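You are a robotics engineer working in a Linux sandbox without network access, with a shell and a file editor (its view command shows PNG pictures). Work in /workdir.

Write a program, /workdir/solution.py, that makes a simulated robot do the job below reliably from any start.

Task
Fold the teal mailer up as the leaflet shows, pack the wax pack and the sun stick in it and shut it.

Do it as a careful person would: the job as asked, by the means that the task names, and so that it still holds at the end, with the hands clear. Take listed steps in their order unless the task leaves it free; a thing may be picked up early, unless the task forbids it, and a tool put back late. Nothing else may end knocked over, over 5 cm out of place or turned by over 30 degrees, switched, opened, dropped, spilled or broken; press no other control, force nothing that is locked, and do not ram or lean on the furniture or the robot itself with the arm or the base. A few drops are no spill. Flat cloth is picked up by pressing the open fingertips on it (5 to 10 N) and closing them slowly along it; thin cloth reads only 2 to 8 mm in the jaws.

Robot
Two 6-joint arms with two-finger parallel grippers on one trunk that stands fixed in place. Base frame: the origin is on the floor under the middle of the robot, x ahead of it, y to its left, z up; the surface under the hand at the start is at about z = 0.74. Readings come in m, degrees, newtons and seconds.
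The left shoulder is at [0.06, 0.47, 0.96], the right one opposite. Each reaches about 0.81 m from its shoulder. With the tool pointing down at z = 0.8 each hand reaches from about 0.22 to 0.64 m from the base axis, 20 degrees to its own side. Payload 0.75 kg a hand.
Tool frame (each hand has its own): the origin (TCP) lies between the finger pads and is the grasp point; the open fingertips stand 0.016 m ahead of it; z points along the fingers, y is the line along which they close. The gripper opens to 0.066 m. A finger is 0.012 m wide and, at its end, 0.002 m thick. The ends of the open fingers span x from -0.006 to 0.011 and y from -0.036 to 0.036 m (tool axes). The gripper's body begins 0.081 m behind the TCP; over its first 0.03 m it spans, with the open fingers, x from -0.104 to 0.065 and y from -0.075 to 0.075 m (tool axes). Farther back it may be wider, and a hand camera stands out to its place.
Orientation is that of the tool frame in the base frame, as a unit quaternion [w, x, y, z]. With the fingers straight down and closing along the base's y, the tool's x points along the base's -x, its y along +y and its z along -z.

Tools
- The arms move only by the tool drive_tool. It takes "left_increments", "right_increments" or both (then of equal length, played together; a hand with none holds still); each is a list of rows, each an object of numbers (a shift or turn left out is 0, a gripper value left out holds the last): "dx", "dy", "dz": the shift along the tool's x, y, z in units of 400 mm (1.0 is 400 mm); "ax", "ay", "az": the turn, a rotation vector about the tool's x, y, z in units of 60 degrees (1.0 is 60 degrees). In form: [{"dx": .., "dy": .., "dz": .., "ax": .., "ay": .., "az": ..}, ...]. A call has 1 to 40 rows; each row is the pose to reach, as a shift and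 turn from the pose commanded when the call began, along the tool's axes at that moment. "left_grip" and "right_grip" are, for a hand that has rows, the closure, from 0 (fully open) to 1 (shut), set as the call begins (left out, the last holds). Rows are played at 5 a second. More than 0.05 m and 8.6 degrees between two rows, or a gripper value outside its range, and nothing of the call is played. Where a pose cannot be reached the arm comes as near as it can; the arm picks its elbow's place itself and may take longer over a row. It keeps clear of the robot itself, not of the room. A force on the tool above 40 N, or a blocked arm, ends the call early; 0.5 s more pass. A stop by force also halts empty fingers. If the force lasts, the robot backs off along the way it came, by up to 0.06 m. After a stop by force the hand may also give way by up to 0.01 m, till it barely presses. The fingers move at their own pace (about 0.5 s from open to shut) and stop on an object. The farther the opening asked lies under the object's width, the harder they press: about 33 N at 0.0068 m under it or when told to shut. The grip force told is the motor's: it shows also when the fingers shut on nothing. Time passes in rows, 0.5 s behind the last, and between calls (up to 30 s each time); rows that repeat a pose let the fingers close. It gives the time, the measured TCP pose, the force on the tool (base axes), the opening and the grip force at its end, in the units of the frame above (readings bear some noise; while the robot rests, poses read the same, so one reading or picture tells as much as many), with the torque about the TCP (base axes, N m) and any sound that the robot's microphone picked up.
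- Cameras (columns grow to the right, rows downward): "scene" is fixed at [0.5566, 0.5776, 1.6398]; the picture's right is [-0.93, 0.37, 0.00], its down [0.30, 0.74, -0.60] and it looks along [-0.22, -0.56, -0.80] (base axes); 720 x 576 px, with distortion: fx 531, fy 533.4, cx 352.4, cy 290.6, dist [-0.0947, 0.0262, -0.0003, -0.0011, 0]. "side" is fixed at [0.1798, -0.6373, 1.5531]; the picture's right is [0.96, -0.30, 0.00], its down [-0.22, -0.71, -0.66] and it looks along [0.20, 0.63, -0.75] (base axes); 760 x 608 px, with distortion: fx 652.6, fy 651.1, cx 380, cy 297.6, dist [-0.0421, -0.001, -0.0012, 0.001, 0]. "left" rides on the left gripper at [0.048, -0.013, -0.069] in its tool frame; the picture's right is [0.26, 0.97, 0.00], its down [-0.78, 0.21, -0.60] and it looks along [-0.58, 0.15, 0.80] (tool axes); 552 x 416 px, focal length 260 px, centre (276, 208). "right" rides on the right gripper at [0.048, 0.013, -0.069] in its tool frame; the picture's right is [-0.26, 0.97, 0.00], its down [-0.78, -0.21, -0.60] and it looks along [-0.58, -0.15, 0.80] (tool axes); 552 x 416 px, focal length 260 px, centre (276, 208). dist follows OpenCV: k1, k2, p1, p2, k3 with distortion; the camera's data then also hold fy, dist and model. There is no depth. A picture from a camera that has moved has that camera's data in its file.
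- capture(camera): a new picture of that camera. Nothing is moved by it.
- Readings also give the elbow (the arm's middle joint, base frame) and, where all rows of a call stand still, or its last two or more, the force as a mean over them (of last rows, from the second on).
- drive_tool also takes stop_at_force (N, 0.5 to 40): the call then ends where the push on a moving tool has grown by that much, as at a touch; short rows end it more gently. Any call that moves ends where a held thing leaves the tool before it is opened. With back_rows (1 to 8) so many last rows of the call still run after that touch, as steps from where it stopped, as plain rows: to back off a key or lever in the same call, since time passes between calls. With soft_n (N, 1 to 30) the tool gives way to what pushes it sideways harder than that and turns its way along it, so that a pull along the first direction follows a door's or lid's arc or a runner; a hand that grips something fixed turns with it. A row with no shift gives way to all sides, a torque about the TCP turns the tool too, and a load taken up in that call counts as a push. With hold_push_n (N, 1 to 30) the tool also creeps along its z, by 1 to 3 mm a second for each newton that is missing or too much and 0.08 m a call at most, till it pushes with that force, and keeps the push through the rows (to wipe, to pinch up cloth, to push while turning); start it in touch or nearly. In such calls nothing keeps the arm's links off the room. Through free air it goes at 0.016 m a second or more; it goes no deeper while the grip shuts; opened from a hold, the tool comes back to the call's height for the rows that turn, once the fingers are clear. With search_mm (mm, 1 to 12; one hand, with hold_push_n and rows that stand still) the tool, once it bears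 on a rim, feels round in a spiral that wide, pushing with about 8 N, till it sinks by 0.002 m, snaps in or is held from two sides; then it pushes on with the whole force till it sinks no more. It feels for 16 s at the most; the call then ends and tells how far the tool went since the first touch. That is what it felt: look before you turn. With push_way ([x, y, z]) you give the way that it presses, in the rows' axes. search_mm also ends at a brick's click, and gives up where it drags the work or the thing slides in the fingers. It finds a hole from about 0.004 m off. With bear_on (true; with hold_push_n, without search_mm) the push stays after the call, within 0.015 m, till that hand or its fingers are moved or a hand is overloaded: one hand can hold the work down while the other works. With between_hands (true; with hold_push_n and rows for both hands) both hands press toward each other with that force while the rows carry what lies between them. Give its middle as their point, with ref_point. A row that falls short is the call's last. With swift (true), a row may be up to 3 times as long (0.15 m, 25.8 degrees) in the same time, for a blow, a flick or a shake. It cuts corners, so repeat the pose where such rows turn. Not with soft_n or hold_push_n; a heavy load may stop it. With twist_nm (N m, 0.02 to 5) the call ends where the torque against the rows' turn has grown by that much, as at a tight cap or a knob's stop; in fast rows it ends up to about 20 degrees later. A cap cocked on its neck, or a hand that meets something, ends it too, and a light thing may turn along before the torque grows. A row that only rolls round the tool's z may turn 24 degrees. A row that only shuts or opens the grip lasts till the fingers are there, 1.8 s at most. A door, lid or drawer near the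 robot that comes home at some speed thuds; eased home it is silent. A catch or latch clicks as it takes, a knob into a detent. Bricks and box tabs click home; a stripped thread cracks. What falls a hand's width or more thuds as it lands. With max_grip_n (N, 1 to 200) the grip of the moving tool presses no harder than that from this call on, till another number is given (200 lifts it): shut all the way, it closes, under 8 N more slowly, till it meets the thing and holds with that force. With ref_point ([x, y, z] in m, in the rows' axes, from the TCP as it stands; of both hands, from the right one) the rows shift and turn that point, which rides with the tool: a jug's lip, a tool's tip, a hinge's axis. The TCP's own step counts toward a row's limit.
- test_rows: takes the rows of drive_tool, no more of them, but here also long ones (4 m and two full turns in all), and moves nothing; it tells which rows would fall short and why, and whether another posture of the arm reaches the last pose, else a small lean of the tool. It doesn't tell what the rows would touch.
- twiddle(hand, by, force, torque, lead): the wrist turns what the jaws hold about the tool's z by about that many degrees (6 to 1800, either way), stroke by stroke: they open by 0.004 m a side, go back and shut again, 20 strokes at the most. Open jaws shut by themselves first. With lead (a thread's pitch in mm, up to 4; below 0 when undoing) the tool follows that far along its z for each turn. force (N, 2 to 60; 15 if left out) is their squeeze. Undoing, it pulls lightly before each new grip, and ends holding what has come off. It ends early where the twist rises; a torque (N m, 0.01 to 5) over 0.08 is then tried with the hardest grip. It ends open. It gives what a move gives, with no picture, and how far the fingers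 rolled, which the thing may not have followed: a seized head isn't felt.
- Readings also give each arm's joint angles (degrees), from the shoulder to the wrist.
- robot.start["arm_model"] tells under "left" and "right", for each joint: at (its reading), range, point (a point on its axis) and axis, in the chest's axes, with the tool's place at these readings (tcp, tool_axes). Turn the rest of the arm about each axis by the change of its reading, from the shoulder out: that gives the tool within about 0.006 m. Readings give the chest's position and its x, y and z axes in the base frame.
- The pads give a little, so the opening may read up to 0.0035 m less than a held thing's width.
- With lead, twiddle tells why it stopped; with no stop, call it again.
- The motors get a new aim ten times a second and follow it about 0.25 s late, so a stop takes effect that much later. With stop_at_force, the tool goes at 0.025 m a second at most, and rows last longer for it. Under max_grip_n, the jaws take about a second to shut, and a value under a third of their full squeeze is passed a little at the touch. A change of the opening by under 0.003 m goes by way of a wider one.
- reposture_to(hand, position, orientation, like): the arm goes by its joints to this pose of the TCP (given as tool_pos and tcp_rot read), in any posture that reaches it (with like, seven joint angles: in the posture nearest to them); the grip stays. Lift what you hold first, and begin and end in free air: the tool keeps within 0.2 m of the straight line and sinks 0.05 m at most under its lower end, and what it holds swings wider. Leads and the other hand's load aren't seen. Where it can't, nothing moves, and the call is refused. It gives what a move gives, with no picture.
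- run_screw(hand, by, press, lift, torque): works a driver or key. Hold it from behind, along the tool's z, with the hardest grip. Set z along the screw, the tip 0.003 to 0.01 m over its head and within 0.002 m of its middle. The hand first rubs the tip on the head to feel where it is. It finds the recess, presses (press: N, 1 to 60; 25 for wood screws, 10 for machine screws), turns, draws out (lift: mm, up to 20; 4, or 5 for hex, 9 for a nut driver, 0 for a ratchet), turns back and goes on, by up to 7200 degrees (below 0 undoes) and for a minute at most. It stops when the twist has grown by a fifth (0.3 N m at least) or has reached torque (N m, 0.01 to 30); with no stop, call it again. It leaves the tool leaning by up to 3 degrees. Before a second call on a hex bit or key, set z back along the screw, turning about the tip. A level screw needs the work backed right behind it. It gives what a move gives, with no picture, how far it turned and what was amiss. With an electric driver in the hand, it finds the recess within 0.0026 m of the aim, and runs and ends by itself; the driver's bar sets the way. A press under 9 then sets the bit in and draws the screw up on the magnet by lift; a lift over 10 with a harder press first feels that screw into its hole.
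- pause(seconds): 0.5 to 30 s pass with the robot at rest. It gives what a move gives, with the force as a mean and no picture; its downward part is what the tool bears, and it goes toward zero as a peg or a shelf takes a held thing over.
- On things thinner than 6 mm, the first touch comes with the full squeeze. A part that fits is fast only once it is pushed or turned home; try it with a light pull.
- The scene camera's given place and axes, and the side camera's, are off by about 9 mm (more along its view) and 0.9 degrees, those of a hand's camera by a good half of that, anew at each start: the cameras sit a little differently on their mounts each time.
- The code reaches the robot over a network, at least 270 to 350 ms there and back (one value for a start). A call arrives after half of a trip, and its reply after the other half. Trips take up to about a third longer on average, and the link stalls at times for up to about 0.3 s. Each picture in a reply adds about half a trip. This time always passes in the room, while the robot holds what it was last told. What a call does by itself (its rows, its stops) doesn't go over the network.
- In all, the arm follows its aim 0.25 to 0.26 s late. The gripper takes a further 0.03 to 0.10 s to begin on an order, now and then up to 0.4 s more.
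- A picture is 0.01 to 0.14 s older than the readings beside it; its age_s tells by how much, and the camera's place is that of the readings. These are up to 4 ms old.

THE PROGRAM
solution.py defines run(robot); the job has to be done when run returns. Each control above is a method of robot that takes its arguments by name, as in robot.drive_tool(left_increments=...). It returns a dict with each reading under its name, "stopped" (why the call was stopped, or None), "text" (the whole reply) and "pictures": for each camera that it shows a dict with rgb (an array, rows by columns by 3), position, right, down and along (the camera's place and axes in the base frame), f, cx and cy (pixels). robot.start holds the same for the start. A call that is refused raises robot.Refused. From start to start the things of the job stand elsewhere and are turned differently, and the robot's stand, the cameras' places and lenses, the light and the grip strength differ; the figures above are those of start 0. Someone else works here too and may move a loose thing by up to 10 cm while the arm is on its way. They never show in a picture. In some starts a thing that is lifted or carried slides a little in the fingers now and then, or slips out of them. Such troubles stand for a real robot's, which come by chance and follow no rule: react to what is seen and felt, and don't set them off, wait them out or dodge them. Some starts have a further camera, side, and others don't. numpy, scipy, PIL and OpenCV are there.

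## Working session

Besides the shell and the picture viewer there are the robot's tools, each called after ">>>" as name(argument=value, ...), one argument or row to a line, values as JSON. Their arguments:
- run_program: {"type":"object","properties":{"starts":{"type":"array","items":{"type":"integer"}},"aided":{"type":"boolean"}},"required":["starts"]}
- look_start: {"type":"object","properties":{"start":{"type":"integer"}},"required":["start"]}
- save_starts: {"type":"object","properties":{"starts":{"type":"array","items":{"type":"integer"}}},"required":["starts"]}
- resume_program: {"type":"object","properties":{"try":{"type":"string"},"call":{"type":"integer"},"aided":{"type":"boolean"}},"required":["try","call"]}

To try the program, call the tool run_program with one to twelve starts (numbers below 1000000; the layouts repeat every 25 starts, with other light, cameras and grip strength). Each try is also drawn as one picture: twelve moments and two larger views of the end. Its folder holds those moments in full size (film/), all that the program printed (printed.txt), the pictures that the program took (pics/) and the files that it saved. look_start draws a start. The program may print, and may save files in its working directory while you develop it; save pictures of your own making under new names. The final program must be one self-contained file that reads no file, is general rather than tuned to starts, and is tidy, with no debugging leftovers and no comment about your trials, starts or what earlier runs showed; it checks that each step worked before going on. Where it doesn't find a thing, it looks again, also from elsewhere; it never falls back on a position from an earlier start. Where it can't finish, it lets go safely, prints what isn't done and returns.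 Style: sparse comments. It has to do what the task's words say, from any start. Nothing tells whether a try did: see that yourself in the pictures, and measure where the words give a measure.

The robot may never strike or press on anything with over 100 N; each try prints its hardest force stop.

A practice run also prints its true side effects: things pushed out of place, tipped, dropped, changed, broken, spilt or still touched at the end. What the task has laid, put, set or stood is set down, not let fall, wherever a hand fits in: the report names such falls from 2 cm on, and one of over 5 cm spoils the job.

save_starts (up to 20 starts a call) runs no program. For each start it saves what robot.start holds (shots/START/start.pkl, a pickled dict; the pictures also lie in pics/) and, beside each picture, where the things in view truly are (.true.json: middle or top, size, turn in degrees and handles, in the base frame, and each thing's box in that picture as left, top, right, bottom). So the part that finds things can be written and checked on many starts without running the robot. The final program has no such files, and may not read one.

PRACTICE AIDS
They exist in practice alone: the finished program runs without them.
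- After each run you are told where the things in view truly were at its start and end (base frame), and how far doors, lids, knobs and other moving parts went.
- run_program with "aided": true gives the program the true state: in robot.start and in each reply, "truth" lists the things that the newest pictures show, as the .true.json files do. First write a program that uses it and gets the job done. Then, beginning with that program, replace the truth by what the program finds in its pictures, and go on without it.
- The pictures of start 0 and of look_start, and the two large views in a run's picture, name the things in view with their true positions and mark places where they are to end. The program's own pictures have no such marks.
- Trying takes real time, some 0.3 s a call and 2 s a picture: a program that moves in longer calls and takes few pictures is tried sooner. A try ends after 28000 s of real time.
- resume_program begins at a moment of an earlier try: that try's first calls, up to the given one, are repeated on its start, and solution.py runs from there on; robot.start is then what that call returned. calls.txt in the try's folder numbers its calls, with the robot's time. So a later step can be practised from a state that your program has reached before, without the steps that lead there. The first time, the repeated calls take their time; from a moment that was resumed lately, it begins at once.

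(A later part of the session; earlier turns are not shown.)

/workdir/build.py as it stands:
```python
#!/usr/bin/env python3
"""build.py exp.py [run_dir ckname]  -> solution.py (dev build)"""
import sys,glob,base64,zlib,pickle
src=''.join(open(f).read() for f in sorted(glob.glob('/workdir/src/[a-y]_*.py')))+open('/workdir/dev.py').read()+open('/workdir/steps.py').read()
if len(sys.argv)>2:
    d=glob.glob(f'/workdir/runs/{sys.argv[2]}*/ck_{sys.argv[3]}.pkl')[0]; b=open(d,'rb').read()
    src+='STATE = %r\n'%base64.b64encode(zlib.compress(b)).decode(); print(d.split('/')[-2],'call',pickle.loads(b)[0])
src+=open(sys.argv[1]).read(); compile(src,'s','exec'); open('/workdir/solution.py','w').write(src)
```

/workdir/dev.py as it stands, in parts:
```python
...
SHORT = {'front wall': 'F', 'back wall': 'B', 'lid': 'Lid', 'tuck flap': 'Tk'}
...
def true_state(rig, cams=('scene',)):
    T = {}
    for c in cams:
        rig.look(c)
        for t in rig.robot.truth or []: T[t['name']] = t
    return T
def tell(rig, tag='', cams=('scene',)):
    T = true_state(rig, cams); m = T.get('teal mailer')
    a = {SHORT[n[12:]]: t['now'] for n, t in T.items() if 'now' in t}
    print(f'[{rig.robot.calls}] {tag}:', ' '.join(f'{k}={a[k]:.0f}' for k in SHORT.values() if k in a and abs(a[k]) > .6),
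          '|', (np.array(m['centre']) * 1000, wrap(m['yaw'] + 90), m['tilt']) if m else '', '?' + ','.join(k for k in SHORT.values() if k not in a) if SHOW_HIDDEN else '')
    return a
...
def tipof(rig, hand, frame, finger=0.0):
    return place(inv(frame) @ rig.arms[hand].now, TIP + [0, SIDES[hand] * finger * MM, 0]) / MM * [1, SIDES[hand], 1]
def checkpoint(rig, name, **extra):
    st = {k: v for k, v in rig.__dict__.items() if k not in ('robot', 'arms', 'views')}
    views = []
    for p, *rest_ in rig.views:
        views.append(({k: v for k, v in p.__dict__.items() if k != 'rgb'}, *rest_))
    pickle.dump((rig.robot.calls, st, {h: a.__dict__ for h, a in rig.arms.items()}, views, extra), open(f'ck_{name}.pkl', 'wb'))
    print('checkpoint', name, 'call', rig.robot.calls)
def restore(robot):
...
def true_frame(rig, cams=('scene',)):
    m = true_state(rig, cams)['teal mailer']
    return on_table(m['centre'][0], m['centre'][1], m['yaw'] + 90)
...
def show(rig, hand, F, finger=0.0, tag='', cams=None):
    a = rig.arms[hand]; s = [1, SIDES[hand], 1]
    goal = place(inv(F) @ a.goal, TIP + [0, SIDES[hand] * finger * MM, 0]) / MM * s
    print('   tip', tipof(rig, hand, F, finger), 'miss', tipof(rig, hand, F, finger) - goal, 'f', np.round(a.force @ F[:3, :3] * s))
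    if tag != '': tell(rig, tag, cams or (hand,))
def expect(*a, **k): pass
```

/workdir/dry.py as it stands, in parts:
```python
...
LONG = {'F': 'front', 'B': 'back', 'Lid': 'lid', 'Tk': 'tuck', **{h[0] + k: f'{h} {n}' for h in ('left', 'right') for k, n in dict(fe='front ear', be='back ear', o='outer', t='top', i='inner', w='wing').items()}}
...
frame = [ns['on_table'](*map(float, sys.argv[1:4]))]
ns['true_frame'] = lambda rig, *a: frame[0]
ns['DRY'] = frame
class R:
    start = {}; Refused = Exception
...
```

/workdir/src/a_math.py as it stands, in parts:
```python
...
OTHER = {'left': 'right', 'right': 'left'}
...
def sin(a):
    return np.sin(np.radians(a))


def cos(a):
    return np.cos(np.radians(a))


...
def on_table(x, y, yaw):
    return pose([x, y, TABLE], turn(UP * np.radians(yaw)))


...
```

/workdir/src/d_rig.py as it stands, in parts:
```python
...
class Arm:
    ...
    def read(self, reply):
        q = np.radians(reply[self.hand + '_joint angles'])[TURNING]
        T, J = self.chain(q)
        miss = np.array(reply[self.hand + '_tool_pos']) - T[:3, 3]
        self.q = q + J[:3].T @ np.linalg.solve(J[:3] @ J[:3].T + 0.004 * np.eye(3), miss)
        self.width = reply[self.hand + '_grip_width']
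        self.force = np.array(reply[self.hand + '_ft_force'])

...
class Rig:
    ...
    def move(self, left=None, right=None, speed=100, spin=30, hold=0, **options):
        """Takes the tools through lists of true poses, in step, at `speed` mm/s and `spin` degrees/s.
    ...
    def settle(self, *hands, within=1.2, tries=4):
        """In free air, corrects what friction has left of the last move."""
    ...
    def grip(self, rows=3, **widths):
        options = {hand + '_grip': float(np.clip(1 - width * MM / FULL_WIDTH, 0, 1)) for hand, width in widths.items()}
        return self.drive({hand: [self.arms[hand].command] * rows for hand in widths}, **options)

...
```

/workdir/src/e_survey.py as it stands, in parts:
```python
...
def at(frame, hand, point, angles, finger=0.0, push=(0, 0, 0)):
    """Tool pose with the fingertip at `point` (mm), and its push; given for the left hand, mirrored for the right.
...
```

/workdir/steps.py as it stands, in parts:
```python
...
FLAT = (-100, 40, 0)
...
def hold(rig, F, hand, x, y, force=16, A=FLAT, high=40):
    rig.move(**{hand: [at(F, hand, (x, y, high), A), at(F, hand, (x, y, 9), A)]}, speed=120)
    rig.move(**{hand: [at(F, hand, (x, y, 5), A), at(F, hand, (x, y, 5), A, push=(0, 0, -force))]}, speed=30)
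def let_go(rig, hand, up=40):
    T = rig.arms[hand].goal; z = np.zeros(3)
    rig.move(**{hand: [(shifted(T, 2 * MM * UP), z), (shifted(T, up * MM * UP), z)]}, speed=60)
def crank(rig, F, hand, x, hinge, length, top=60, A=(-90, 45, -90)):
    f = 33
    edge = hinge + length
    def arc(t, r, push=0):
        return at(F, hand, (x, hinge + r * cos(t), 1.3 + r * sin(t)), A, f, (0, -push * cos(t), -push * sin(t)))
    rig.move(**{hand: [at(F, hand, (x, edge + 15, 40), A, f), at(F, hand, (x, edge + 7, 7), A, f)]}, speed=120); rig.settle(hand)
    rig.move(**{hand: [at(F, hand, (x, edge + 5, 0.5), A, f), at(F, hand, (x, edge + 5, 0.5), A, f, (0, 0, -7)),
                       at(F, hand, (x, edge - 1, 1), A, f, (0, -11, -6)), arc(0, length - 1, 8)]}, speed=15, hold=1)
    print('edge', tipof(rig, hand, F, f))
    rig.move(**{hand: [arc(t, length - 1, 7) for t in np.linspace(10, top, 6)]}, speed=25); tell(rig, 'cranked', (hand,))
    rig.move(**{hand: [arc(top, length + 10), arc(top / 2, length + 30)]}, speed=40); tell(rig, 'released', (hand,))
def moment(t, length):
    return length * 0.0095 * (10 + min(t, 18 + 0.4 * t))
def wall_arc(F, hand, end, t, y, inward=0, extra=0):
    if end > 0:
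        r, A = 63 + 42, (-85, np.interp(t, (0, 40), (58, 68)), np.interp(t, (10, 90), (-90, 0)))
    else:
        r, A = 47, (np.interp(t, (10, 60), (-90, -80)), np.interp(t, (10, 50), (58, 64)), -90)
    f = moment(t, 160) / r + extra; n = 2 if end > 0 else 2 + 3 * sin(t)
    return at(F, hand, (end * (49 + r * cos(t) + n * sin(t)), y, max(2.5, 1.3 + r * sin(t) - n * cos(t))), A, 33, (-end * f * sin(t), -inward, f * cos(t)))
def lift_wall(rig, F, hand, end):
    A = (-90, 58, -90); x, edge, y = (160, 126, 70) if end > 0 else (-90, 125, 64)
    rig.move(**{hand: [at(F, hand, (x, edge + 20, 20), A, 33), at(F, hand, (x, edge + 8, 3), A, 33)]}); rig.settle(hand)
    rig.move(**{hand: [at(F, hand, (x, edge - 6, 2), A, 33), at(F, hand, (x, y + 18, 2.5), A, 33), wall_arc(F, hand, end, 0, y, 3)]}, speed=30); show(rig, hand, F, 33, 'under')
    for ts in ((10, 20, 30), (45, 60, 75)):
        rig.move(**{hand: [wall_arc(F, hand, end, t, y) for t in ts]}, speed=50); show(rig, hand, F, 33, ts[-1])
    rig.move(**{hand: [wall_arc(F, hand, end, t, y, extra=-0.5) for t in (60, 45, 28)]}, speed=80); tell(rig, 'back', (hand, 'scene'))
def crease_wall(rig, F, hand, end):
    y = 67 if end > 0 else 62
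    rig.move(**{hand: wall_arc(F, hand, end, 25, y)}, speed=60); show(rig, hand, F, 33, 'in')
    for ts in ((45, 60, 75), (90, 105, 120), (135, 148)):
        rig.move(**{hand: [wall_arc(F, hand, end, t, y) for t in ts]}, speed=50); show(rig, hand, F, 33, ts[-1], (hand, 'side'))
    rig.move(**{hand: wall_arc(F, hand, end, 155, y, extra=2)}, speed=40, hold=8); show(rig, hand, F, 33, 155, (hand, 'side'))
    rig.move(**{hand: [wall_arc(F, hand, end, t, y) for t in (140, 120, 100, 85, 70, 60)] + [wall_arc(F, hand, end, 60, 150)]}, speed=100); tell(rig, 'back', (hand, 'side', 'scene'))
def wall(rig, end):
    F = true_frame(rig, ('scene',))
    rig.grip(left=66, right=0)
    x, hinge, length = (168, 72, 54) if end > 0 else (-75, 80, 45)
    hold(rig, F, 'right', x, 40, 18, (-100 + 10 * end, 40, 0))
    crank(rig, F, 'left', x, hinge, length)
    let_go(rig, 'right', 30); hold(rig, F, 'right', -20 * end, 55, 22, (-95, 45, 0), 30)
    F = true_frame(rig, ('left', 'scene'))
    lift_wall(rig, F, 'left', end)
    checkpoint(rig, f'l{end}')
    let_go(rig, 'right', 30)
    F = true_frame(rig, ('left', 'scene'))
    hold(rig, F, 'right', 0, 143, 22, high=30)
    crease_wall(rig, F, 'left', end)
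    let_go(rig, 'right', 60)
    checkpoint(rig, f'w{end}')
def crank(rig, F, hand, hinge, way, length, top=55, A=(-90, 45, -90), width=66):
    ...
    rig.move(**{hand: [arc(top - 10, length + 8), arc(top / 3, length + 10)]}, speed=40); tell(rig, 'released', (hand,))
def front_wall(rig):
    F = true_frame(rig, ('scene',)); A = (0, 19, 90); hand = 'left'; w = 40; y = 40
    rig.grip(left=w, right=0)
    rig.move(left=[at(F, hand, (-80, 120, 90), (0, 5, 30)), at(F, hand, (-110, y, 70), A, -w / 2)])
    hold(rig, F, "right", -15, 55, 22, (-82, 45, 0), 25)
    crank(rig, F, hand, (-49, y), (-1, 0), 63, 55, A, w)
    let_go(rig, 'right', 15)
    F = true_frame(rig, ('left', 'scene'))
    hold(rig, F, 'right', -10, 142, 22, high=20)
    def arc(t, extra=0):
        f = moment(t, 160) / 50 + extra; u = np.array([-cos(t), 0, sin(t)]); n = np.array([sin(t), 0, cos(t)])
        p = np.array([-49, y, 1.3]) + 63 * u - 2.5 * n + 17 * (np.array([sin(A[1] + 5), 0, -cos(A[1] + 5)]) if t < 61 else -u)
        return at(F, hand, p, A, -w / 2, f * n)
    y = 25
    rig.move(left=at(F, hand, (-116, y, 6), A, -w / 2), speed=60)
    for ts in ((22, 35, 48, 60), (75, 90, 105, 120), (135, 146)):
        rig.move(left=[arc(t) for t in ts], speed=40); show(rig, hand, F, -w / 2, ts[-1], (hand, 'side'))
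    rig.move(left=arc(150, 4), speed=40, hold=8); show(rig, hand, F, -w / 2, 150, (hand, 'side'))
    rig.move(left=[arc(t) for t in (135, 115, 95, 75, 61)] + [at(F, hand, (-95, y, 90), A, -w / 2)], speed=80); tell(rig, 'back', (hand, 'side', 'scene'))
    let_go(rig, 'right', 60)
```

>>> resume_program(
  try="runs/019_start6",
  call=110,
  aided=true,
)

```text
start 6: the program ran to its end; ended at 246 s after 38 calls; force stops 0; side effects: none; picture: runs/021_start6/film.png
truly, at the start (base frame, m): teal mailer middle [0.37, 0.003, 0.741], turned -113.0 degrees; wax pack middle [0.418, 0.376, 0.75], turned -17.0 degrees; teal mailer inside top [0.373, 0.001, 0.743], turned -113.0 degrees; sun stick middle [0.482, -0.311, 0.749], turned -20.0 degrees; teal mailer right outer wall middle [0.325, -0.103, 0.741], turned to -0.0 degrees (shut 90.0, open 0.0); teal mailer right wall top middle [0.312, -0.135, 0.741], turned to -0.0 degrees (shut 90.0, open 0.0); teal mailer right back ear middle [0.403, -0.121, 0.741], turned to 0.0 degrees (shut 90.0, open 0.0); teal mailer right inner wall middle [0.298, -0.167, 0.741], turned to -0.0 degrees (shut 90.0, open 0.0); teal mailer right front ear middle [0.258, -0.06, 0.741], turned to -0.0 degrees (shut 90.0, open 0.0); teal mailer back wall middle [0.444, -0.029, 0.741], turned to -0.0 degrees (shut 90.0, open 0.0); teal mailer right lid wing middle [0.479, -0.147, 0.741], turned to 0.0 degrees (shut 90.0, open 0.0); teal mailer front wall middle [0.296, 0.034, 0.741], turned to 0.0 degrees (shut 90.0, open 0.0); teal mailer left front ear middle [0.336, 0.127, 0.741], turned to -0.0 degrees (shut 90.0, open 0.0); teal mailer lid middle [0.517, -0.059, 0.741], turned to -0.0 degrees (shut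 90.0, open 0.0); teal mailer left outer wall middle [0.414, 0.109, 0.741], turned to -0.0 degrees (shut 90.0, open 0.0); teal mailer left wall top middle [0.428, 0.141, 0.741], turned to -0.0 degrees (shut 90.0, open 0.0)
truly, at the end (base frame, m): teal mailer middle [0.399, 0.003, 0.742], turned -94.0 degrees; wax pack middle [0.418, 0.376, 0.75], turned -17.0 degrees; teal mailer inside top [0.403, 0.002, 0.743], turned -94.0 degrees; sun stick middle [0.482, -0.311, 0.749], turned -20.0 degrees; teal mailer right wall top middle [0.389, -0.147, 0.742], turned to 1.2 degrees (shut 90.0, open 0.0); teal mailer right inner wall middle [0.387, -0.181, 0.742], turned to -0.0 degrees (shut 90.0, open 0.0); teal mailer right outer wall middle [0.392, -0.112, 0.742], turned to -0.1 degrees (shut 90.0, open 0.0); teal mailer right back ear middle [0.451, -0.102, 0.77], turned to -6.8 degrees (shut 90.0, open 0.0); teal mailer right lid wing middle [0.461, -0.097, 0.85], turned to 0.2 degrees (shut 90.0, open 0.0); teal mailer front wall middle [0.319, 0.008, 0.742], turned to 0.8 degrees (shut 90.0, open 0.0); teal mailer right front ear middle [0.314, -0.093, 0.742], turned to 0.6 degrees (shut 90.0, open 0.0); teal mailer left front ear middle [0.327, 0.109, 0.742], turned to 0.0 degrees (shut 90.0, open 0.0); teal mailer lid middle [0.467, -0.002, 0.85], turned to 6.5 degrees (shut 90.0, open 0.0); teal mailer back wall middle [0.455, -0.001, 0.772], turned to 77.3 degrees (shut 90.0, open 0.0); teal mailer left lid wing middle [0.469, 0.093, 0.85], turned to 11.2 degrees (shut 90.0, open 0.0); teal mailer left outer wall middle [0.407, 0.117, 0.742], turned to 0.2 degrees (shut 90.0, open 0.0)
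truly, parts that move: teal mailer right outer wall turns from 90 (shut) to 0 (open) degrees: -0 at the start, -0.1 to 0.1 on the way, -0.1 at the end; teal mailer right wall top turns from 90 (shut) to 0 (open) degrees: -0 at the start, -0 to 1.2 on the way, 1.2 at the end; teal mailer right back ear turns from 90 (shut) to 0 (open) degrees: 0 at the start, -6.8 to 0 on the way, -6.8 at the end; teal mailer right inner wall turns from 90 (shut) to 0 (open) degrees: -0 at the start, -0 to -0 on the way, -0 at the end; teal mailer right front ear turns from 90 (shut) to 0 (open) degrees: -0 at the start, -0 to 0.7 on the way, 0.6 at the end; teal mailer back wall turns from 90 (shut) to 0 (open) degrees: -0 at the start, -0 to 77.4 on the way, 77.3 at the end; teal mailer right lid wing turns from 90 (shut) to 0 (open) degrees: 0 at the start, 0 to 0.2 on the way, 0.2 at the end; teal mailer front wall turns from 90 (shut) to 0 (open) degrees: 0 at the start, 0 to 0.9 on the way, 0.8 at the end
edge [-110.5   40.8    1.4]
[123] cranked: F=1 B=77 Lid=6 lbe=-7 rfe=1 rbe=-7 rt=1 | (array([399.,   3., 741.]), -4.0, 0) 
[125] released: F=1 B=77 Lid=6 rfe=1 rbe=-7 rt=1 | (array([399.,   3., 741.]), -4.0, 0) 
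   tip [-71.6  27.5  36.1] miss [ 4.1  2.5 -3. ] f [-1. -1. -6.]
[134] 60: F=1 B=77 Lid=6 lbe=-7 rbe=-7 rt=1 | (array([399.,   3., 742.]), -4.0, 0) 
   tip [-22.8  29.2  40. ] miss [ 5.3  4.2 -2.4] f [-7.  8.  2.]
[137] 120: F=1 B=77 Lid=6 lbe=-7 lw=11 rbe=-7 rt=1 | (array([399.,   3., 742.]), -4.0, 0) 
   tip [-9.5 27.9 24.3] miss [ 2.7  2.9 -4.8] f [-7.  9.  2.]
[140] 146: F=1 B=77 Lid=6 lbe=-7 lw=11 rbe=-7 rt=1 | (array([399.,   3., 742.]), -4.0, 0) 
   tip [-4.2 33.2 16.9] miss [ 6.3  8.2 -9.6] f [-7.  7.  3.]
[143] 150: F=1 B=77 Lid=6 lbe=-7 lw=11 rbe=-7 rt=1 | (array([399.,   3., 742.]), -4.0, 0) 
[147] back: F=1 B=77 Lid=6 lw=11 rbe=-7 rt=1 | (array([399.,   3., 742.]), -4.0, 0) 
checkpoint f call 148
```

```bash
cd /workdir && python3 - <<'EOF'
s=open('steps.py').read()
s=s[:s.index('def front_wall')]
i=s.index('def crank'); j=s.index('def moment'); s=s[:i]+s[j:]
s=s.replace("(-90, 125, 64)","(-90, 125, 84)").replace("at(F, hand, (x, y + 18, 2.5), A, 33), wall_arc(F, hand, end, 0, y, 3)]","wall_arc(F, hand, end, 0, y, 1)]")
s=s.replace("[wall_arc(F, hand, end, t, y) for t in ts]}, speed=50); show(rig, hand, F, 33, ts[-1])","[wall_arc(F, hand, end, t, y, 2 * (end < 0)) for t in ts]}, speed=50); show(rig, hand, F, 33, ts[-1])")
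s=s.replace("for ts in ((10, 20, 30), (45, 60, 75)):","for ts in ((10, 20, 30), (45, 60, 75) if end > 0 else (50, 70, 90)):")
s=s.replace("for t in (60, 45, 28)]","for t in (60, 45, 28 if end > 0 else 20)]").replace("wall_arc(F, hand, end, 25, y)}","wall_arc(F, hand, end, 25 if end > 0 else 18, y)}")
s=s.replace("crank(rig, F, 'left', x, hinge, length)","crank(rig, F, 'left', (x, hinge), (0, 1), length, 60 if end > 0 else 40)")
s=s.replace("hold(rig, F, 'right', -20 * end, 55, 22, (-95, 45, 0), 30)","hold(rig, F, 'right', -20, 55, 22, (-85, 45, 0), 20)").replace("let_go(rig, 'right', 30)","let_go(rig, 'right', 15)").replace("hold(rig, F, 'right', 0, 143, 22, high=30)","hold(rig, F, 'right', -5, 143, 22, high=20)")
s=s.replace("(-100 + 10 * end, 40, 0)","(-90 if end > 0 else -105, 40, 0)")
open('steps.py','w').write(s)
EOF
cat > x12.py <<'EOF'
def run(robot):
    rig, _ = restore(robot)
    wall(rig, -1)
EOF
./build.py x12.py 019 d && ./dry.py 0.397 0.003 -2 B=80 Lid=6| grep '!'
```

```text
019_start6 call 110
  !hold:692 r:rail-right wing 5.9 4
  !let_go:696 r:rail-right wing 4.5 4
  !hold:692 r:rail-right wing 3.8 0
```

>>> resume_program(
  try="runs/019_start6",
  call=110,
  aided=true,
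)

```text
start 6: the program ran to its end; ended at 262 s after 56 calls; force stops 0; side effects: none; picture: runs/022_start6/film.png
truly, at the start (base frame, m): teal mailer middle [0.37, 0.003, 0.741], turned -113.0 degrees; wax pack middle [0.418, 0.376, 0.75], turned -17.0 degrees; teal mailer inside top [0.373, 0.001, 0.743], turned -113.0 degrees; sun stick middle [0.482, -0.311, 0.749], turned -20.0 degrees; teal mailer right outer wall middle [0.325, -0.103, 0.741], turned to -0.0 degrees (shut 90.0, open 0.0); teal mailer right wall top middle [0.312, -0.135, 0.741], turned to -0.0 degrees (shut 90.0, open 0.0); teal mailer right back ear middle [0.403, -0.121, 0.741], turned to 0.0 degrees (shut 90.0, open 0.0); teal mailer right inner wall middle [0.298, -0.167, 0.741], turned to -0.0 degrees (shut 90.0, open 0.0); teal mailer right front ear middle [0.258, -0.06, 0.741], turned to -0.0 degrees (shut 90.0, open 0.0); teal mailer back wall middle [0.444, -0.029, 0.741], turned to -0.0 degrees (shut 90.0, open 0.0); teal mailer right lid wing middle [0.479, -0.147, 0.741], turned to 0.0 degrees (shut 90.0, open 0.0); teal mailer front wall middle [0.296, 0.034, 0.741], turned to 0.0 degrees (shut 90.0, open 0.0); teal mailer left front ear middle [0.336, 0.127, 0.741], turned to -0.0 degrees (shut 90.0, open 0.0); teal mailer lid middle [0.517, -0.059, 0.741], turned to -0.0 degrees (shut 90.0, open 0.0); teal mailer left outer wall middle [0.414, 0.109, 0.741], turned to -0.0 degrees (shut 90.0, open 0.0); teal mailer left wall top middle [0.428, 0.141, 0.741], turned to -0.0 degrees (shut 90.0, open 0.0)
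truly, at the end (base frame, m): teal mailer middle [0.441, -0.014, 0.742], turned -111.0 degrees; wax pack middle [0.418, 0.376, 0.75], turned -17.0 degrees; teal mailer inside top [0.445, -0.016, 0.743], turned -111.0 degrees; sun stick middle [0.482, -0.311, 0.749], turned -20.0 degrees; teal mailer right wall top middle [0.387, -0.154, 0.742], turned to 0.7 degrees (shut 90.0, open 0.0); teal mailer right outer wall middle [0.399, -0.121, 0.742], turned to -0.0 degrees (shut 90.0, open 0.0); teal mailer right inner wall middle [0.374, -0.186, 0.742], turned to -0.0 degrees (shut 90.0, open 0.0); teal mailer left front ear middle [0.406, 0.107, 0.756], turned to 16.9 degrees (shut 90.0, open 0.0); teal mailer right back ear middle [0.458, -0.13, 0.77], turned to -6.8 degrees (shut 90.0, open 0.0); teal mailer right lid wing middle [0.47, -0.128, 0.85], turned to 0.2 degrees (shut 90.0, open 0.0); teal mailer right front ear middle [0.332, -0.08, 0.75], turned to 1.4 degrees (shut 90.0, open 0.0); teal mailer left outer wall middle [0.483, 0.093, 0.742], turned to 0.4 degrees (shut 90.0, open 0.0); teal mailer left wall top middle [0.495, 0.125, 0.742], turned to -0.1 degrees (shut 90.0, open 0.0); teal mailer front wall middle [0.367, 0.014, 0.75], turned to 15.8 degrees (shut 90.0, open 0.0); teal mailer left inner wall middle [0.508, 0.157, 0.742], turned to -0.4 degrees (shut 90.0, open 0.0); teal mailer back wall middle [0.493, -0.035, 0.772], turned to 76.9 degrees (shut 90.0, open 0.0)
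truly, parts that move: teal mailer right outer wall turns from 90 (shut) to 0 (open) degrees: -0 at the start, -0.1 to 7 on the way, -0 at the end; teal mailer right wall top turns from 90 (shut) to 0 (open) degrees: -0 at the start, -0 to 7.1 on the way, 0.7 at the end; teal mailer right back ear turns from 90 (shut) to 0 (open) degrees: 0 at the start, -6.8 to 0 on the way, -6.8 at the end; teal mailer right inner wall turns from 90 (shut) to 0 (open) degrees: -0 at the start, -0 to -0 on the way, -0 at the end; teal mailer right front ear turns from 90 (shut) to 0 (open) degrees: -0 at the start, -0 to 1.4 on the way, 1.4 at the end; teal mailer back wall turns from 90 (shut) to 0 (open) degrees: -0 at the start, -0 to 77.4 on the way, 76.9 at the end; teal mailer right lid wing turns from 90 (shut) to 0 (open) degrees: 0 at the start, 0 to 0.2 on the way, 0.2 at the end; teal mailer front wall turns from 90 (shut) to 0 (open) degrees: 0 at the start, 0 to 36.8 on the way, 15.8 at the end
edge [-75.1 125.2   1.7]
[122] cranked: B=77 lfe=37 lbe=-7 lt=1 lw=11 rfe=1 rbe=-7 rt=1 | (array([397.,   4., 742.]), -2.0, 0) 
[124] released: B=77 lfe=14 lbe=-7 lt=1 lw=11 rfe=1 rbe=-7 rt=1 | (array([397.,   4., 742.]), -2.0, 0) 
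   tip [-94.   84.9   1.1] miss [ 2.   0.9 -1.4] f [-4.  7.  3.]
[135] under: F=2 B=77 Lid=6 lfe=27 lt=1 rbe=-7 rt=1 | (array([397.,   4., 741.]), -2.0, 0) 
   tip [-92.9  85.3  16.3] miss [-1.4  1.3 -5.5] f [  6.  -3. -13.]
[137] 30: F=12 B=77 Lid=6 lfe=29 lt=1 rfe=1 rbe=-7 ro=3 rt=1 | (array([397.,   4., 745.]), -2.0, 2) 
   tip [-61.9  86.2  35.9] miss [ -7.9   2.2 -12.4] f [-10.   5.  -4.]
[139] 90: F=37 B=77 lfe=37 lt=1 rfe=1 rbe=-7 ro=5 rt=1 | (array([409.,  -2., 747.]), -10.0, 4) 
[142] back: F=18 B=77 Lid=6 lfe=24 rfe=1 rbe=-7 ro=1 rt=1 | (array([409.,  -3., 741.]), -9.0, 0) 
checkpoint l-1 call 142
   tip [-93.3  61.2  14.5] miss [ 1.3 -0.8  1.4] f [-7.  2.  4.]
[149] in: F=17 lfe=24 lbe=-7 rfe=1 rbe=-7 ro=4 rt=2 | (array([410.,  -5., 749.]), -9.0, 5) 
   tip [-66.6  61.4  43.7] miss [-0.7 -0.6 -1.7] f [-5.  1. -6.]
[152] 75: F=16 lfe=17 lbe=-7 lo=-1 rfe=1 rbe=-7 ro=7 rt=7 | (array([411.,  -8., 769.]), -10.0, 14) 
   tip [-29.9  63.6  40.1] miss [-0.4  1.6 -4.2] f [-10.   3.   3.]
[155] 120: F=16 lfe=17 lbe=-7 lo=-3 rfe=1 rbe=-7 ro=7 rt=7 | (array([429., -13., 768.]), -17.0, 14) 
   tip [-14.5  65.7  21.6] miss [-3.5  3.7 -7.6] f [-10.   4.   4.]
[158] 148: F=16 B=77 lfe=17 lbe=-7 rfe=1 rbe=-7 ro=5 rt=4 | (array([438., -15., 757.]), -20.0, 8) 
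   tip [-10.1  66.2  13.4] miss [ -2.3   4.2 -10.7] f [-9.  3.  3.]
[161] 155: F=16 B=77 lfe=17 lbe=-7 rfe=1 rbe=-7 ro=4 rt=3 | (array([440., -15., 753.]), -21.0, 6) 
[165] back: F=16 B=77 lfe=17 rfe=1 rbe=-7 rt=1 | (array([441., -15., 742.]), -21.0, 0) 
checkpoint w-1 call 166
```

```bash
cd /workdir && python3 - <<'EOF'
s=open('dev.py').read()
s=s.replace("    if tag != '': tell","    o = rig.arms[OTHER[hand]]\n    if np.any(o.push): print('      holder', tipof(rig, o.hand, F), 'f', np.round(o.force), 'lag', np.degrees(o.command - o.q))\n    if tag != '': tell")
open('dev.py','w').write(s)
EOF
ls runs/022_start6/pics | grep png | tr '\n' ' '; ./mm.py 022 4 4 450 left 8
```

```text
139_scene.png 151_left.png 153_left.png 158_left.png 159_scene.png 165_left.png 167_left.png 170_left.png 172_left.png 173_scene.png 175_left.png 176_scene.png 180_left.png 182_left.png 183_side.png 185_left.png 186_side.png 189_left.png 190_side.png 192_left.png 193_side.png 195_left.png 196_side.png 197_scene.png 
```

View /workdir/tmp/m.png

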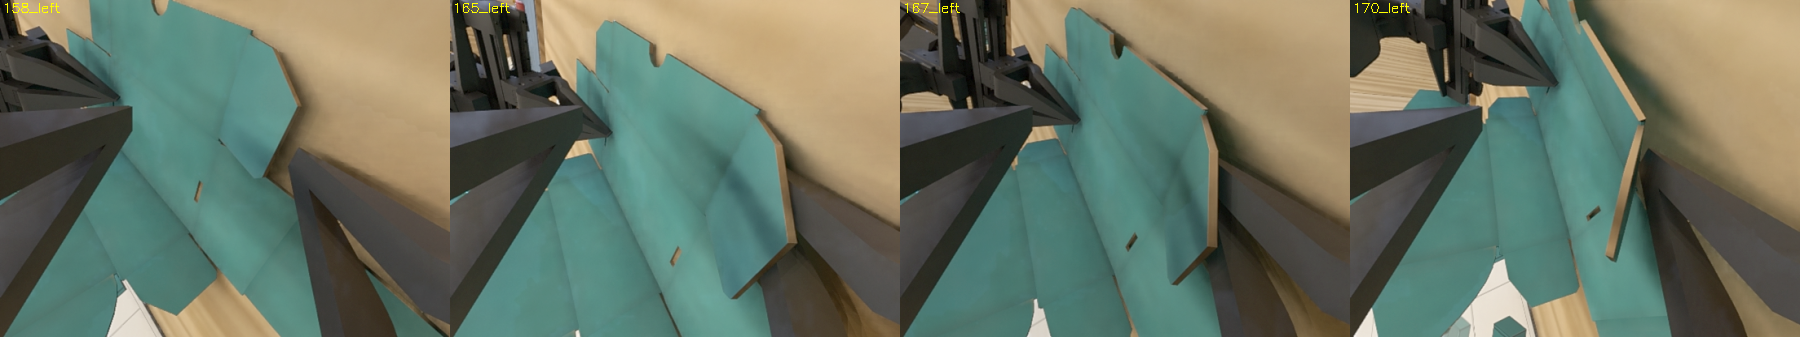

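```bash
cd /workdir && python3 - <<'EOF'
s=open('steps.py').read()
s=s.replace("let_go(rig, 'right', 15); hold(rig, F, 'right', -20, 55, 22, (-85, 45, 0), 20)","checkpoint(rig, f'c{end}')\n    wall2(rig, F, end)\ndef wall2(rig, F, end):\n    let_go(rig, 'right', 15); hold(rig, F, 'right', -24, 15, 25, (-88, 27, 0), 20)")
s=s.replace("    F = true_frame(rig, ('left', 'scene'))\n    hold(rig, F, 'right', -5, 143, 22, high=20)\n    crease_wall(rig, F, 'left', end)\n    let_go(rig, 'right', 60)\n    checkpoint(rig, f'w{end}')\n","")
s=s.replace("checkpoint(rig, f'l{end}')\n    let_go(rig, 'right', 15)\n","checkpoint(rig, f'l{end}')\n")
s=s.replace("for ts in ((10, 20, 30), (45, 60, 75) if end > 0 else (50, 70, 90)):","for ts in ((10, 20, 30), (45, 60), (75,) if end > 0 else (75, 90)):")
open('steps.py','w').write(s)
EOF
./build.py x12.py 019 d && ./dry.py 0.397 0.003 -2 B=80 Lid=6| grep '!'
```

```text
019_start6 call 110
```

>>> resume_program(
  try="runs/019_start6",
  call=110,
  aided=true,
)

```text
start 6: the program ran to its end; ended at 236 s after 34 calls; force stops 0; side effects: guest mailer is still touched; guest mailer left front ear is still touched; picture: runs/023_start6/film.png
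truly, at the start (base frame, m): teal mailer middle [0.37, 0.003, 0.741], turned -113.0 degrees; wax pack middle [0.418, 0.376, 0.75], turned -17.0 degrees; teal mailer inside top [0.373, 0.001, 0.743], turned -113.0 degrees; sun stick middle [0.482, -0.311, 0.749], turned -20.0 degrees; teal mailer right outer wall middle [0.325, -0.103, 0.741], turned to -0.0 degrees (shut 90.0, open 0.0); teal mailer right wall top middle [0.312, -0.135, 0.741], turned to -0.0 degrees (shut 90.0, open 0.0); teal mailer right back ear middle [0.403, -0.121, 0.741], turned to 0.0 degrees (shut 90.0, open 0.0); teal mailer right inner wall middle [0.298, -0.167, 0.741], turned to -0.0 degrees (shut 90.0, open 0.0); teal mailer right front ear middle [0.258, -0.06, 0.741], turned to -0.0 degrees (shut 90.0, open 0.0); teal mailer back wall middle [0.444, -0.029, 0.741], turned to -0.0 degrees (shut 90.0, open 0.0); teal mailer right lid wing middle [0.479, -0.147, 0.741], turned to 0.0 degrees (shut 90.0, open 0.0); teal mailer front wall middle [0.296, 0.034, 0.741], turned to 0.0 degrees (shut 90.0, open 0.0); teal mailer left front ear middle [0.336, 0.127, 0.741], turned to -0.0 degrees (shut 90.0, open 0.0); teal mailer lid middle [0.517, -0.059, 0.741], turned to -0.0 degrees (shut 90.0, open 0.0); teal mailer left outer wall middle [0.414, 0.109, 0.741], turned to -0.0 degrees (shut 90.0, open 0.0); teal mailer left wall top middle [0.428, 0.141, 0.741], turned to -0.0 degrees (shut 90.0, open 0.0)
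truly, at the end (base frame, m): teal mailer middle [0.397, 0.004, 0.741], turned -92.0 degrees; wax pack middle [0.418, 0.376, 0.75], turned -17.0 degrees; teal mailer inside top [0.401, 0.003, 0.743], turned -92.0 degrees; sun stick middle [0.482, -0.311, 0.749], turned -20.0 degrees; teal mailer left front ear middle [0.329, 0.102, 0.766], turned to 41.7 degrees (shut 90.0, open 0.0); teal mailer front wall middle [0.319, 0.007, 0.754], turned to 22.8 degrees (shut 90.0, open 0.0); teal mailer back wall middle [0.453, 0.001, 0.772], turned to 77.4 degrees (shut 90.0, open 0.0); teal mailer right front ear middle [0.317, -0.095, 0.753], turned to 0.6 degrees (shut 90.0, open 0.0); teal mailer right outer wall middle [0.393, -0.111, 0.742], turned to 0.1 degrees (shut 90.0, open 0.0); teal mailer left outer wall middle [0.401, 0.119, 0.742], turned to 0.0 degrees (shut 90.0, open 0.0); teal mailer right back ear middle [0.451, -0.1, 0.77], turned to -6.8 degrees (shut 90.0, open 0.0); teal mailer left wall top middle [0.403, 0.153, 0.742], turned to 0.7 degrees (shut 90.0, open 0.0); teal mailer lid middle [0.465, 0.001, 0.85], turned to 6.5 degrees (shut 90.0, open 0.0); teal mailer right wall top middle [0.391, -0.146, 0.742], turned to 0.8 degrees (shut 90.0, open 0.0); teal mailer left back ear middle [0.459, 0.103, 0.77], turned to -6.8 degrees (shut 90.0, open 0.0); teal mailer left inner wall middle [0.404, 0.187, 0.742], turned to -0.0 degrees (shut 90.0, open 0.0)
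truly, parts that move: teal mailer right outer wall turns from 90 (shut) to 0 (open) degrees: -0 at the start, -0 to 0.1 on the way, 0.1 at the end; teal mailer right wall top turns from 90 (shut) to 0 (open) degrees: -0 at the start, -0 to 0.8 on the way, 0.8 at the end; teal mailer right back ear turns from 90 (shut) to 0 (open) degrees: 0 at the start, -6.8 to 0 on the way, -6.8 at the end; teal mailer right inner wall turns from 90 (shut) to 0 (open) degrees: -0 at the start, -0 to -0 on the way, -0 at the end; teal mailer right front ear turns from 90 (shut) to 0 (open) degrees: -0 at the start, -0 to 0.7 on the way, 0.6 at the end; teal mailer back wall turns from 90 (shut) to 0 (open) degrees: -0 at the start, -0 to 77.4 on the way, 77.4 at the end; teal mailer right lid wing turns from 90 (shut) to 0 (open) degrees: 0 at the start, 0 to 0.2 on the way, 0.2 at the end; teal mailer front wall turns from 90 (shut) to 0 (open) degrees: 0 at the start, 0 to 61.4 on the way, 22.8 at the end
edge [-75.1 125.2   1.7]
[122] cranked: B=77 lfe=36 lbe=-7 lt=1 lw=11 rfe=1 rbe=-7 rt=1 | (array([397.,   4., 742.]), -2.0, 0) 
[124] released: B=77 lfe=13 lbe=-7 lt=1 lw=11 rfe=1 rbe=-7 rt=1 | (array([397.,   4., 742.]), -2.0, 0) 
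checkpoint c-1 call 124
   tip [-93.1  85.8   1.1] miss [ 2.9  1.8 -1.4] f [-4.  9.  6.]
      holder [-24.2  15.    3.3] f [ 5.  4. 25.] lag [ 0.2  3.5  2.3 -0.8  1.2 -0.1]
[135] under: F=2 B=77 Lid=6 lfe=26 lbe=-7 lt=1 rbe=-7 rt=1 | (array([397.,   4., 741.]), -2.0, 0) 
   tip [-92.5  86.9  13.9] miss [-1.   2.9 -7.8] f [  6.  -3. -15.]
      holder [-24.4  14.9   3.4] f [ 5.  3. 25.] lag [ 0.3  3.5  2.3 -0.9  1.2 -0.1]
[137] 30: F=18 B=77 Lid=6 lfe=31 lbe=-7 lt=1 rbe=-7 rt=1 | (array([397.,   4., 741.]), -2.0, 0) 
   tip [-81.9  86.3  29.4] miss [ -5.4   2.3 -10.3] f [  3.  -1. -15.]
      holder [-24.4  15.    3.3] f [ 5.  3. 24.] lag [ 0.3  3.5  2.3 -0.9  1.2 -0.1]
[139] 60: F=45 B=77 Lid=6 lfe=36 lbe=-7 lt=1 rbe=-7 rt=1 | (array([397.,   4., 741.]), -2.0, 0) 
   tip [-59.4  84.6  41.2] miss [-5.4  0.6 -7.1] f [-8.  5.  0.]
      holder [-24.3  15.2   3.3] f [ 5.  4. 26.] lag [ 0.3  3.5  2.2 -0.9  1.2 -0.1]
[141] 90: F=61 B=77 Lid=6 lfe=79 lbe=-7 lt=1 lw=11 rbe=-7 rt=1 | (array([397.,   4., 741.]), -2.0, 0) 
[144] back: F=23 B=77 Lid=6 lfe=42 lbe=-7 lt=1 rbe=-7 rt=1 | (array([397.,   4., 741.]), -2.0, 0) 
checkpoint l-1 call 144
```

```bash
cd /workdir && python3 - <<'EOF'
s=open('steps.py').read()
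s=s.replace("for ts in ((10, 20, 30), (45, 60), (75,) if end > 0 else (75, 90)):","for ts in ((10, 20, 30), (45, 60, 75) if end > 0 else (45, 62)):")
s=s.replace("for t in (60, 45, 28 if end > 0 else 20)]","for t in ((60, 45, 28) if end > 0 else (40, 20))]")
s+='''
def crease_front(rig):
    hand = 'left'; y = -15
    let_go(rig, 'right', 15)
    F = true_frame(rig, ('left', 'scene'))
    rig.move(left=[at(F, hand, (-92, 135, 14), (-88, 58, -90), 33), at(F, hand, (-92, 150, 60), (-88, 50, -90), 33)])
    hold(rig, F, 'right', -5, 143, 25, high=20)
    rig.grip(left=0); expect({'left': ['front']}, F=20, lfe=17)
    rig.move(left=[at(F, hand, (-90, 110, 80), (-45, 5, -45)), at(F, hand, (-112, y, 60), (0, 16, 0)), at(F, hand, (-118, y, 6), (0, 16, 0))]); rig.settle(hand)
    def arc(t, extra=0):
        f = moment(t, 160) / 50 + extra; u = np.array([-cos(t), 0, sin(t)]); n = np.array([sin(t), 0, cos(t)])
        p = np.array([-49, y, 1.3]) + (63 * u - [6, 0, 17] if t < 85 else 47 * u - 5 * n)
        return at(F, hand, p, (0, np.interp(t, (20, 90), (16, 25)), 0), push=f * n - 3 * u * (t < 65))
    for ts in ((20, 35, 48, 60), (75, 90, 105, 120), (135, 146)):
        rig.move(left=[arc(t) for t in ts], speed=40); show(rig, hand, F, 0, ts[-1], (hand, 'side'))
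    rig.move(left=arc(148, 4), speed=40, hold=8); show(rig, hand, F, 0, 150, (hand, 'side'))
    rig.move(left=[arc(t, -2) for t in (135, 115, 95, 75, 66)] + [at(F, hand, (-90, y, 90), (0, 16, 0))], speed=80); tell(rig, 'back', (hand, 'side', 'scene'))
    let_go(rig, 'right', 40)
'''
open('steps.py','w').write(s)
s=open('dev.py').read().replace("if np.any(o.push): print(","if np.any(o.push) and 0: print("); open('dev.py','w').write(s)
EOF
cat > x12.py <<'EOF'
def run(robot):
    rig, _ = restore(robot)
    wall2(rig, true_frame(rig), -1)
    crease_front(rig)
    checkpoint(rig, 'f')
EOF
./build.py x12.py 023 c-1 && ./dry.py 0.397 0.003 -2 B=80 Lid=6| grep '!'
```

```text
023_start6 call 124
  !hold:694 r:rail-lid 1.8 1; r:rail-right wing 0.3 3
  !crease_front:754 left platform 3.9 cam
```

>>> resume_program(
  try="runs/023_start6",
  call=124,
  aided=true,
)

```text
start 6: the program ran to its end; ended at 276 s after 47 calls; force stops 0; side effects: none; picture: runs/024_start6/film.png
truly, at the start (base frame, m): teal mailer middle [0.37, 0.003, 0.741], turned -113.0 degrees; wax pack middle [0.418, 0.376, 0.75], turned -17.0 degrees; teal mailer inside top [0.373, 0.001, 0.743], turned -113.0 degrees; sun stick middle [0.482, -0.311, 0.749], turned -20.0 degrees; teal mailer right outer wall middle [0.325, -0.103, 0.741], turned to -0.0 degrees (shut 90.0, open 0.0); teal mailer right wall top middle [0.312, -0.135, 0.741], turned to -0.0 degrees (shut 90.0, open 0.0); teal mailer right back ear middle [0.403, -0.121, 0.741], turned to 0.0 degrees (shut 90.0, open 0.0); teal mailer right inner wall middle [0.298, -0.167, 0.741], turned to -0.0 degrees (shut 90.0, open 0.0); teal mailer right front ear middle [0.258, -0.06, 0.741], turned to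 -0.0 degrees (shut 90.0, open 0.0); teal mailer back wall middle [0.444, -0.029, 0.741], turned to -0.0 degrees (shut 90.0, open 0.0); teal mailer right lid wing middle [0.479, -0.147, 0.741], turned to 0.0 degrees (shut 90.0, open 0.0); teal mailer front wall middle [0.296, 0.034, 0.741], turned to 0.0 degrees (shut 90.0, open 0.0); teal mailer left front ear middle [0.336, 0.127, 0.741], turned to -0.0 degrees (shut 90.0, open 0.0); teal mailer lid middle [0.517, -0.059, 0.741], turned to -0.0 degrees (shut 90.0, open 0.0); teal mailer left outer wall middle [0.414, 0.109, 0.741], turned to -0.0 degrees (shut 90.0, open 0.0); teal mailer left wall top middle [0.428, 0.141, 0.741], turned to -0.0 degrees (shut 90.0, open 0.0)
truly, at the end (base frame, m): teal mailer middle [0.406, -0.002, 0.742], turned -94.0 degrees; wax pack middle [0.418, 0.376, 0.75], turned -17.0 degrees; teal mailer inside top [0.41, -0.002, 0.743], turned -94.0 degrees; sun stick middle [0.482, -0.311, 0.749], turned -20.0 degrees; teal mailer right wall top middle [0.395, -0.151, 0.742], turned to 0.9 degrees (shut 90.0, open 0.0); teal mailer right inner wall middle [0.392, -0.185, 0.742], turned to -0.0 degrees (shut 90.0, open 0.0); teal mailer right outer wall middle [0.397, -0.117, 0.742], turned to -0.0 degrees (shut 90.0, open 0.0); teal mailer right front ear middle [0.344, -0.099, 0.771], turned to -1.0 degrees (shut 90.0, open 0.0); teal mailer front wall middle [0.352, 0.002, 0.772], turned to 80.8 degrees (shut 90.0, open 0.0); teal mailer right back ear middle [0.457, -0.107, 0.77], turned to -6.8 degrees (shut 90.0, open 0.0); teal mailer right lid wing middle [0.471, -0.102, 0.849], turned to -1.3 degrees (shut 90.0, open 0.0); teal mailer left front ear middle [0.359, 0.103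, 0.771], turned to -1.5 degrees (shut 90.0, open 0.0); teal mailer back wall middle [0.463, -0.006, 0.772], turned to 75.0 degrees (shut 90.0, open 0.0); teal mailer lid middle [0.478, -0.007, 0.849], turned to 6.4 degrees (shut 90.0, open 0.0); teal mailer left outer wall middle [0.414, 0.113, 0.742], turned to 0.0 degrees (shut 90.0, open 0.0); teal mailer tuck flap middle [0.489, -0.008, 0.924], turned to -0.7 degrees (shut 90.0, open 0.0)
truly, parts that move: teal mailer right outer wall turns from 90 (shut) to 0 (open) degrees: -0 at the start, -0.1 to 1.1 on the way, -0 at the end; teal mailer right wall top turns from 90 (shut) to 0 (open) degrees: -0 at the start, -0 to 1 on the way, 0.9 at the end; teal mailer right back ear turns from 90 (shut) to 0 (open) degrees: 0 at the start, -6.8 to 0 on the way, -6.8 at the end; teal mailer right inner wall turns from 90 (shut) to 0 (open) degrees: -0 at the start, -0 to -0 on the way, -0 at the end; teal mailer right front ear turns from 90 (shut) to 0 (open) degrees: -0 at the start, -8.9 to 0.7 on the way, -1 at the end; teal mailer back wall turns from 90 (shut) to 0 (open) degrees: -0 at the start, -0 to 77.4 on the way, 75 at the end; teal mailer right lid wing turns from 90 (shut) to 0 (open) degrees: 0 at the start, -1.3 to 0.2 on the way, -1.3 at the end; teal mailer front wall turns from 90 (shut) to 0 (open) degrees: 0 at the start, 0 to 141 on the way, 80.8 at the end
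   tip [-92.7  85.    1.1] miss [ 3.2  1.  -1.4] f [-3.  6.  4.]
[135] under: F=2 B=77 Lid=6 lfe=27 lbe=-7 lt=1 rbe=-7 rt=1 | (array([397.,   4., 741.]), -2.0, 0) 
   tip [-92.9  86.1  14.2] miss [-1.5  2.1 -7.5] f [  5.  -3. -15.]
[137] 30: F=19 B=77 Lid=6 lfe=31 lbe=-7 lt=1 rbe=-7 rt=1 | (array([397.,   4., 741.]), -2.0, 0) 
   tip [-81.1  86.   30.9] miss [-5.9  2.  -9.7] f [  3.  -3. -15.]
[139] 62: F=50 B=77 Lid=6 lfe=33 lbe=-7 lt=1 rbe=-7 rt=1 | (array([397.,   4., 741.]), -2.0, 0) 
[142] back: F=25 B=77 Lid=6 lfe=27 lbe=-7 lt=1 rbe=-7 rt=1 | (array([397.,   4., 741.]), -2.0, 0) 
checkpoint l-1 call 142
   tip [-94.  -13.9  30.8] miss [-7.5  1.1 -8.1] f [-7.  4. -2.]
[157] 60: F=50 B=75 Lid=6 lfe=15 lbe=-7 rbe=-7 rt=1 rw=-1 | (array([404.,  -2., 741.]), -3.0, 0) 
   tip [-36.9 -19.5  40.5] miss [-7.1 -4.5 -4. ] f [-11.  11.   3.]
[160] 120: F=112 B=75 Lid=6 lfe=15 lbe=-7 lo=-4 rbe=-7 ro=1 rt=1 rw=-1 | (array([404.,  -2., 743.]), -4.0, 1) 
   tip [-20.2 -19.3  29.4] miss [-7.3 -4.3 -2.3] f [-11.  10.   8.]
[163] 146: F=137 B=75 Lid=6 lfe=-2 lbe=-7 rfe=-3 rbe=-7 rt=1 rw=-1 | (array([405.,  -2., 741.]), -4.0, 0) 
   tip [-17.3 -19.5  26.6] miss [-5.5 -4.5 -3.9] f [-9.  7.  7.]
[166] 150: F=141 B=75 Lid=6 lfe=-10 lbe=-7 rfe=-9 rbe=-7 rt=1 rw=-1 | (array([406.,  -2., 741.]), -4.0, 0) 
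[170] back: F=81 B=75 Lid=6 lfe=-2 lw=11 rfe=-1 rbe=-7 rt=1 rw=-1 | (array([406.,  -2., 742.]), -4.0, 0) 
checkpoint f call 171
```

```bash
cd /workdir && cat >> dev.py <<'EOF'
KNOWN = {}
def state(rig, *cams):
    T = true_state(rig, cams or ('scene',)); m = T.get('teal mailer')
    KNOWN.update({SHORT[n[12:]]: t['now'] for n, t in T.items() if 'now' in t})
    if m: KNOWN['frame'] = on_table(m['centre'][0], m['centre'][1], m['yaw'] + 90)
    return KNOWN['frame'], KNOWN
EOF
cat >> dry.py <<'EOF'
EOF
python3 - <<'EOF'
s=open('/workdir/dry.py').read()
s=s.replace("ns['DRY'] = frame","ns['DRY'] = frame\nns['state'] = lambda rig, *a: (frame[0], {k: FOLDS.get(v, 0) for k, v in LONG.items()})")
open('/workdir/dry.py','w').write(s)
EOF
cat >> steps.py <<'EOF'
def fold_ear(rig, F, hand, end, t):
    w = 42
    u, n = np.array([end * cos(t), 0, sin(t)]), np.array([-end * sin(t), 0, cos(t)])
    A = (-90, 65, -end * (90 - t))
    def spot(inside, y, push=(0, 0, 0)):
        return at(F, hand, np.array([end * 49, y, 1.3]) + 38 * u + inside * n, A, -end * w / 2, push)
    def arc(e):
        return spot(27 * sin(e) - 2.5 * cos(e), 80 + 27 * cos(e) + 1.5 * sin(e), 1.2 * e / 135 * (cos(e) * n - [0, sin(e), 0]))
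    rig.grip(**{hand: w}); expect({hand: ['ear']})
    rig.move(**{hand: [spot(-22, 150), spot(-22, 108)]})
    rig.move(**{hand: [arc(e) for e in (10, 35, 60, 85, 110)] + [spot(w / 2 + 1.5, 59)]}, speed=40); rig.settle(hand); show(rig, hand, F, -end * w / 2, 'round')
    rig.grip(6, **{hand: 5}); print('width', rig.arms[hand].width); tell(rig, 'pinched', (hand,))
    rig.grip(**{hand: w})
    rig.move(**{hand: [spot(w / 2 + 1.5, 85), spot(w / 2, 150)]}, speed=60); tell(rig, 'out', (hand, 'scene'))
def fold_ears(rig, hand):
    F, K = state(rig, 'scene', 'side'); other = OTHER[hand]
    rig.move(**{other: at(F, other, (-5, 170, 70), FLAT), hand: at(F, hand, (-40, 190, 90), (-90, 50, 0))})
    rig.grip(**{other: 0})
    hold(rig, F, other, -5, 150, 20)
    for end in (1, -1):
        fold_ear(rig, F, hand, end, K['B' if end > 0 else 'F'])
        expect(**{hand[0] + ('be' if end > 0 else 'fe'): 95})
    let_go(rig, other, 60)
EOF
cat > x13.py <<'EOF'
def run(robot):
    rig, _ = restore(robot)
    F, K = state(rig)
    rig.move(left=at(F, 'left', (-80, 130, 110), (-40, 5, 0)))
    fold_ears(rig, 'left')
    checkpoint(rig, 'e1')
    fold_ears(rig, 'right')
    checkpoint(rig, 'e2')
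EOF
./build.py x13.py 024 f && ./dry.py 0.406 -0.002 -4 B=75 Lid=6 F=81| grep '!'
```

```text
024_start6 call 171
  !fold_ear:779 left table 3.4 cam
  !fold_ear:781 l:finger-back 0.8 0; l:finger-left wing 1.6 0Traceback (most recent call last):
  File "/workdir/./dry.py", line 80, in <module>
    ns['run'](R())
    ~~~~~~~~~^^^^^
  File "<string>", line 798, in run
  File "<string>", line 790, in fold_ears
  File "<string>", line 779, in fold_ear
  File "<string>", line 458, in move
  File "<string>", line 380, in solve
Trouble: the left hand cannot reach [0.3 0.2 0.8]
```

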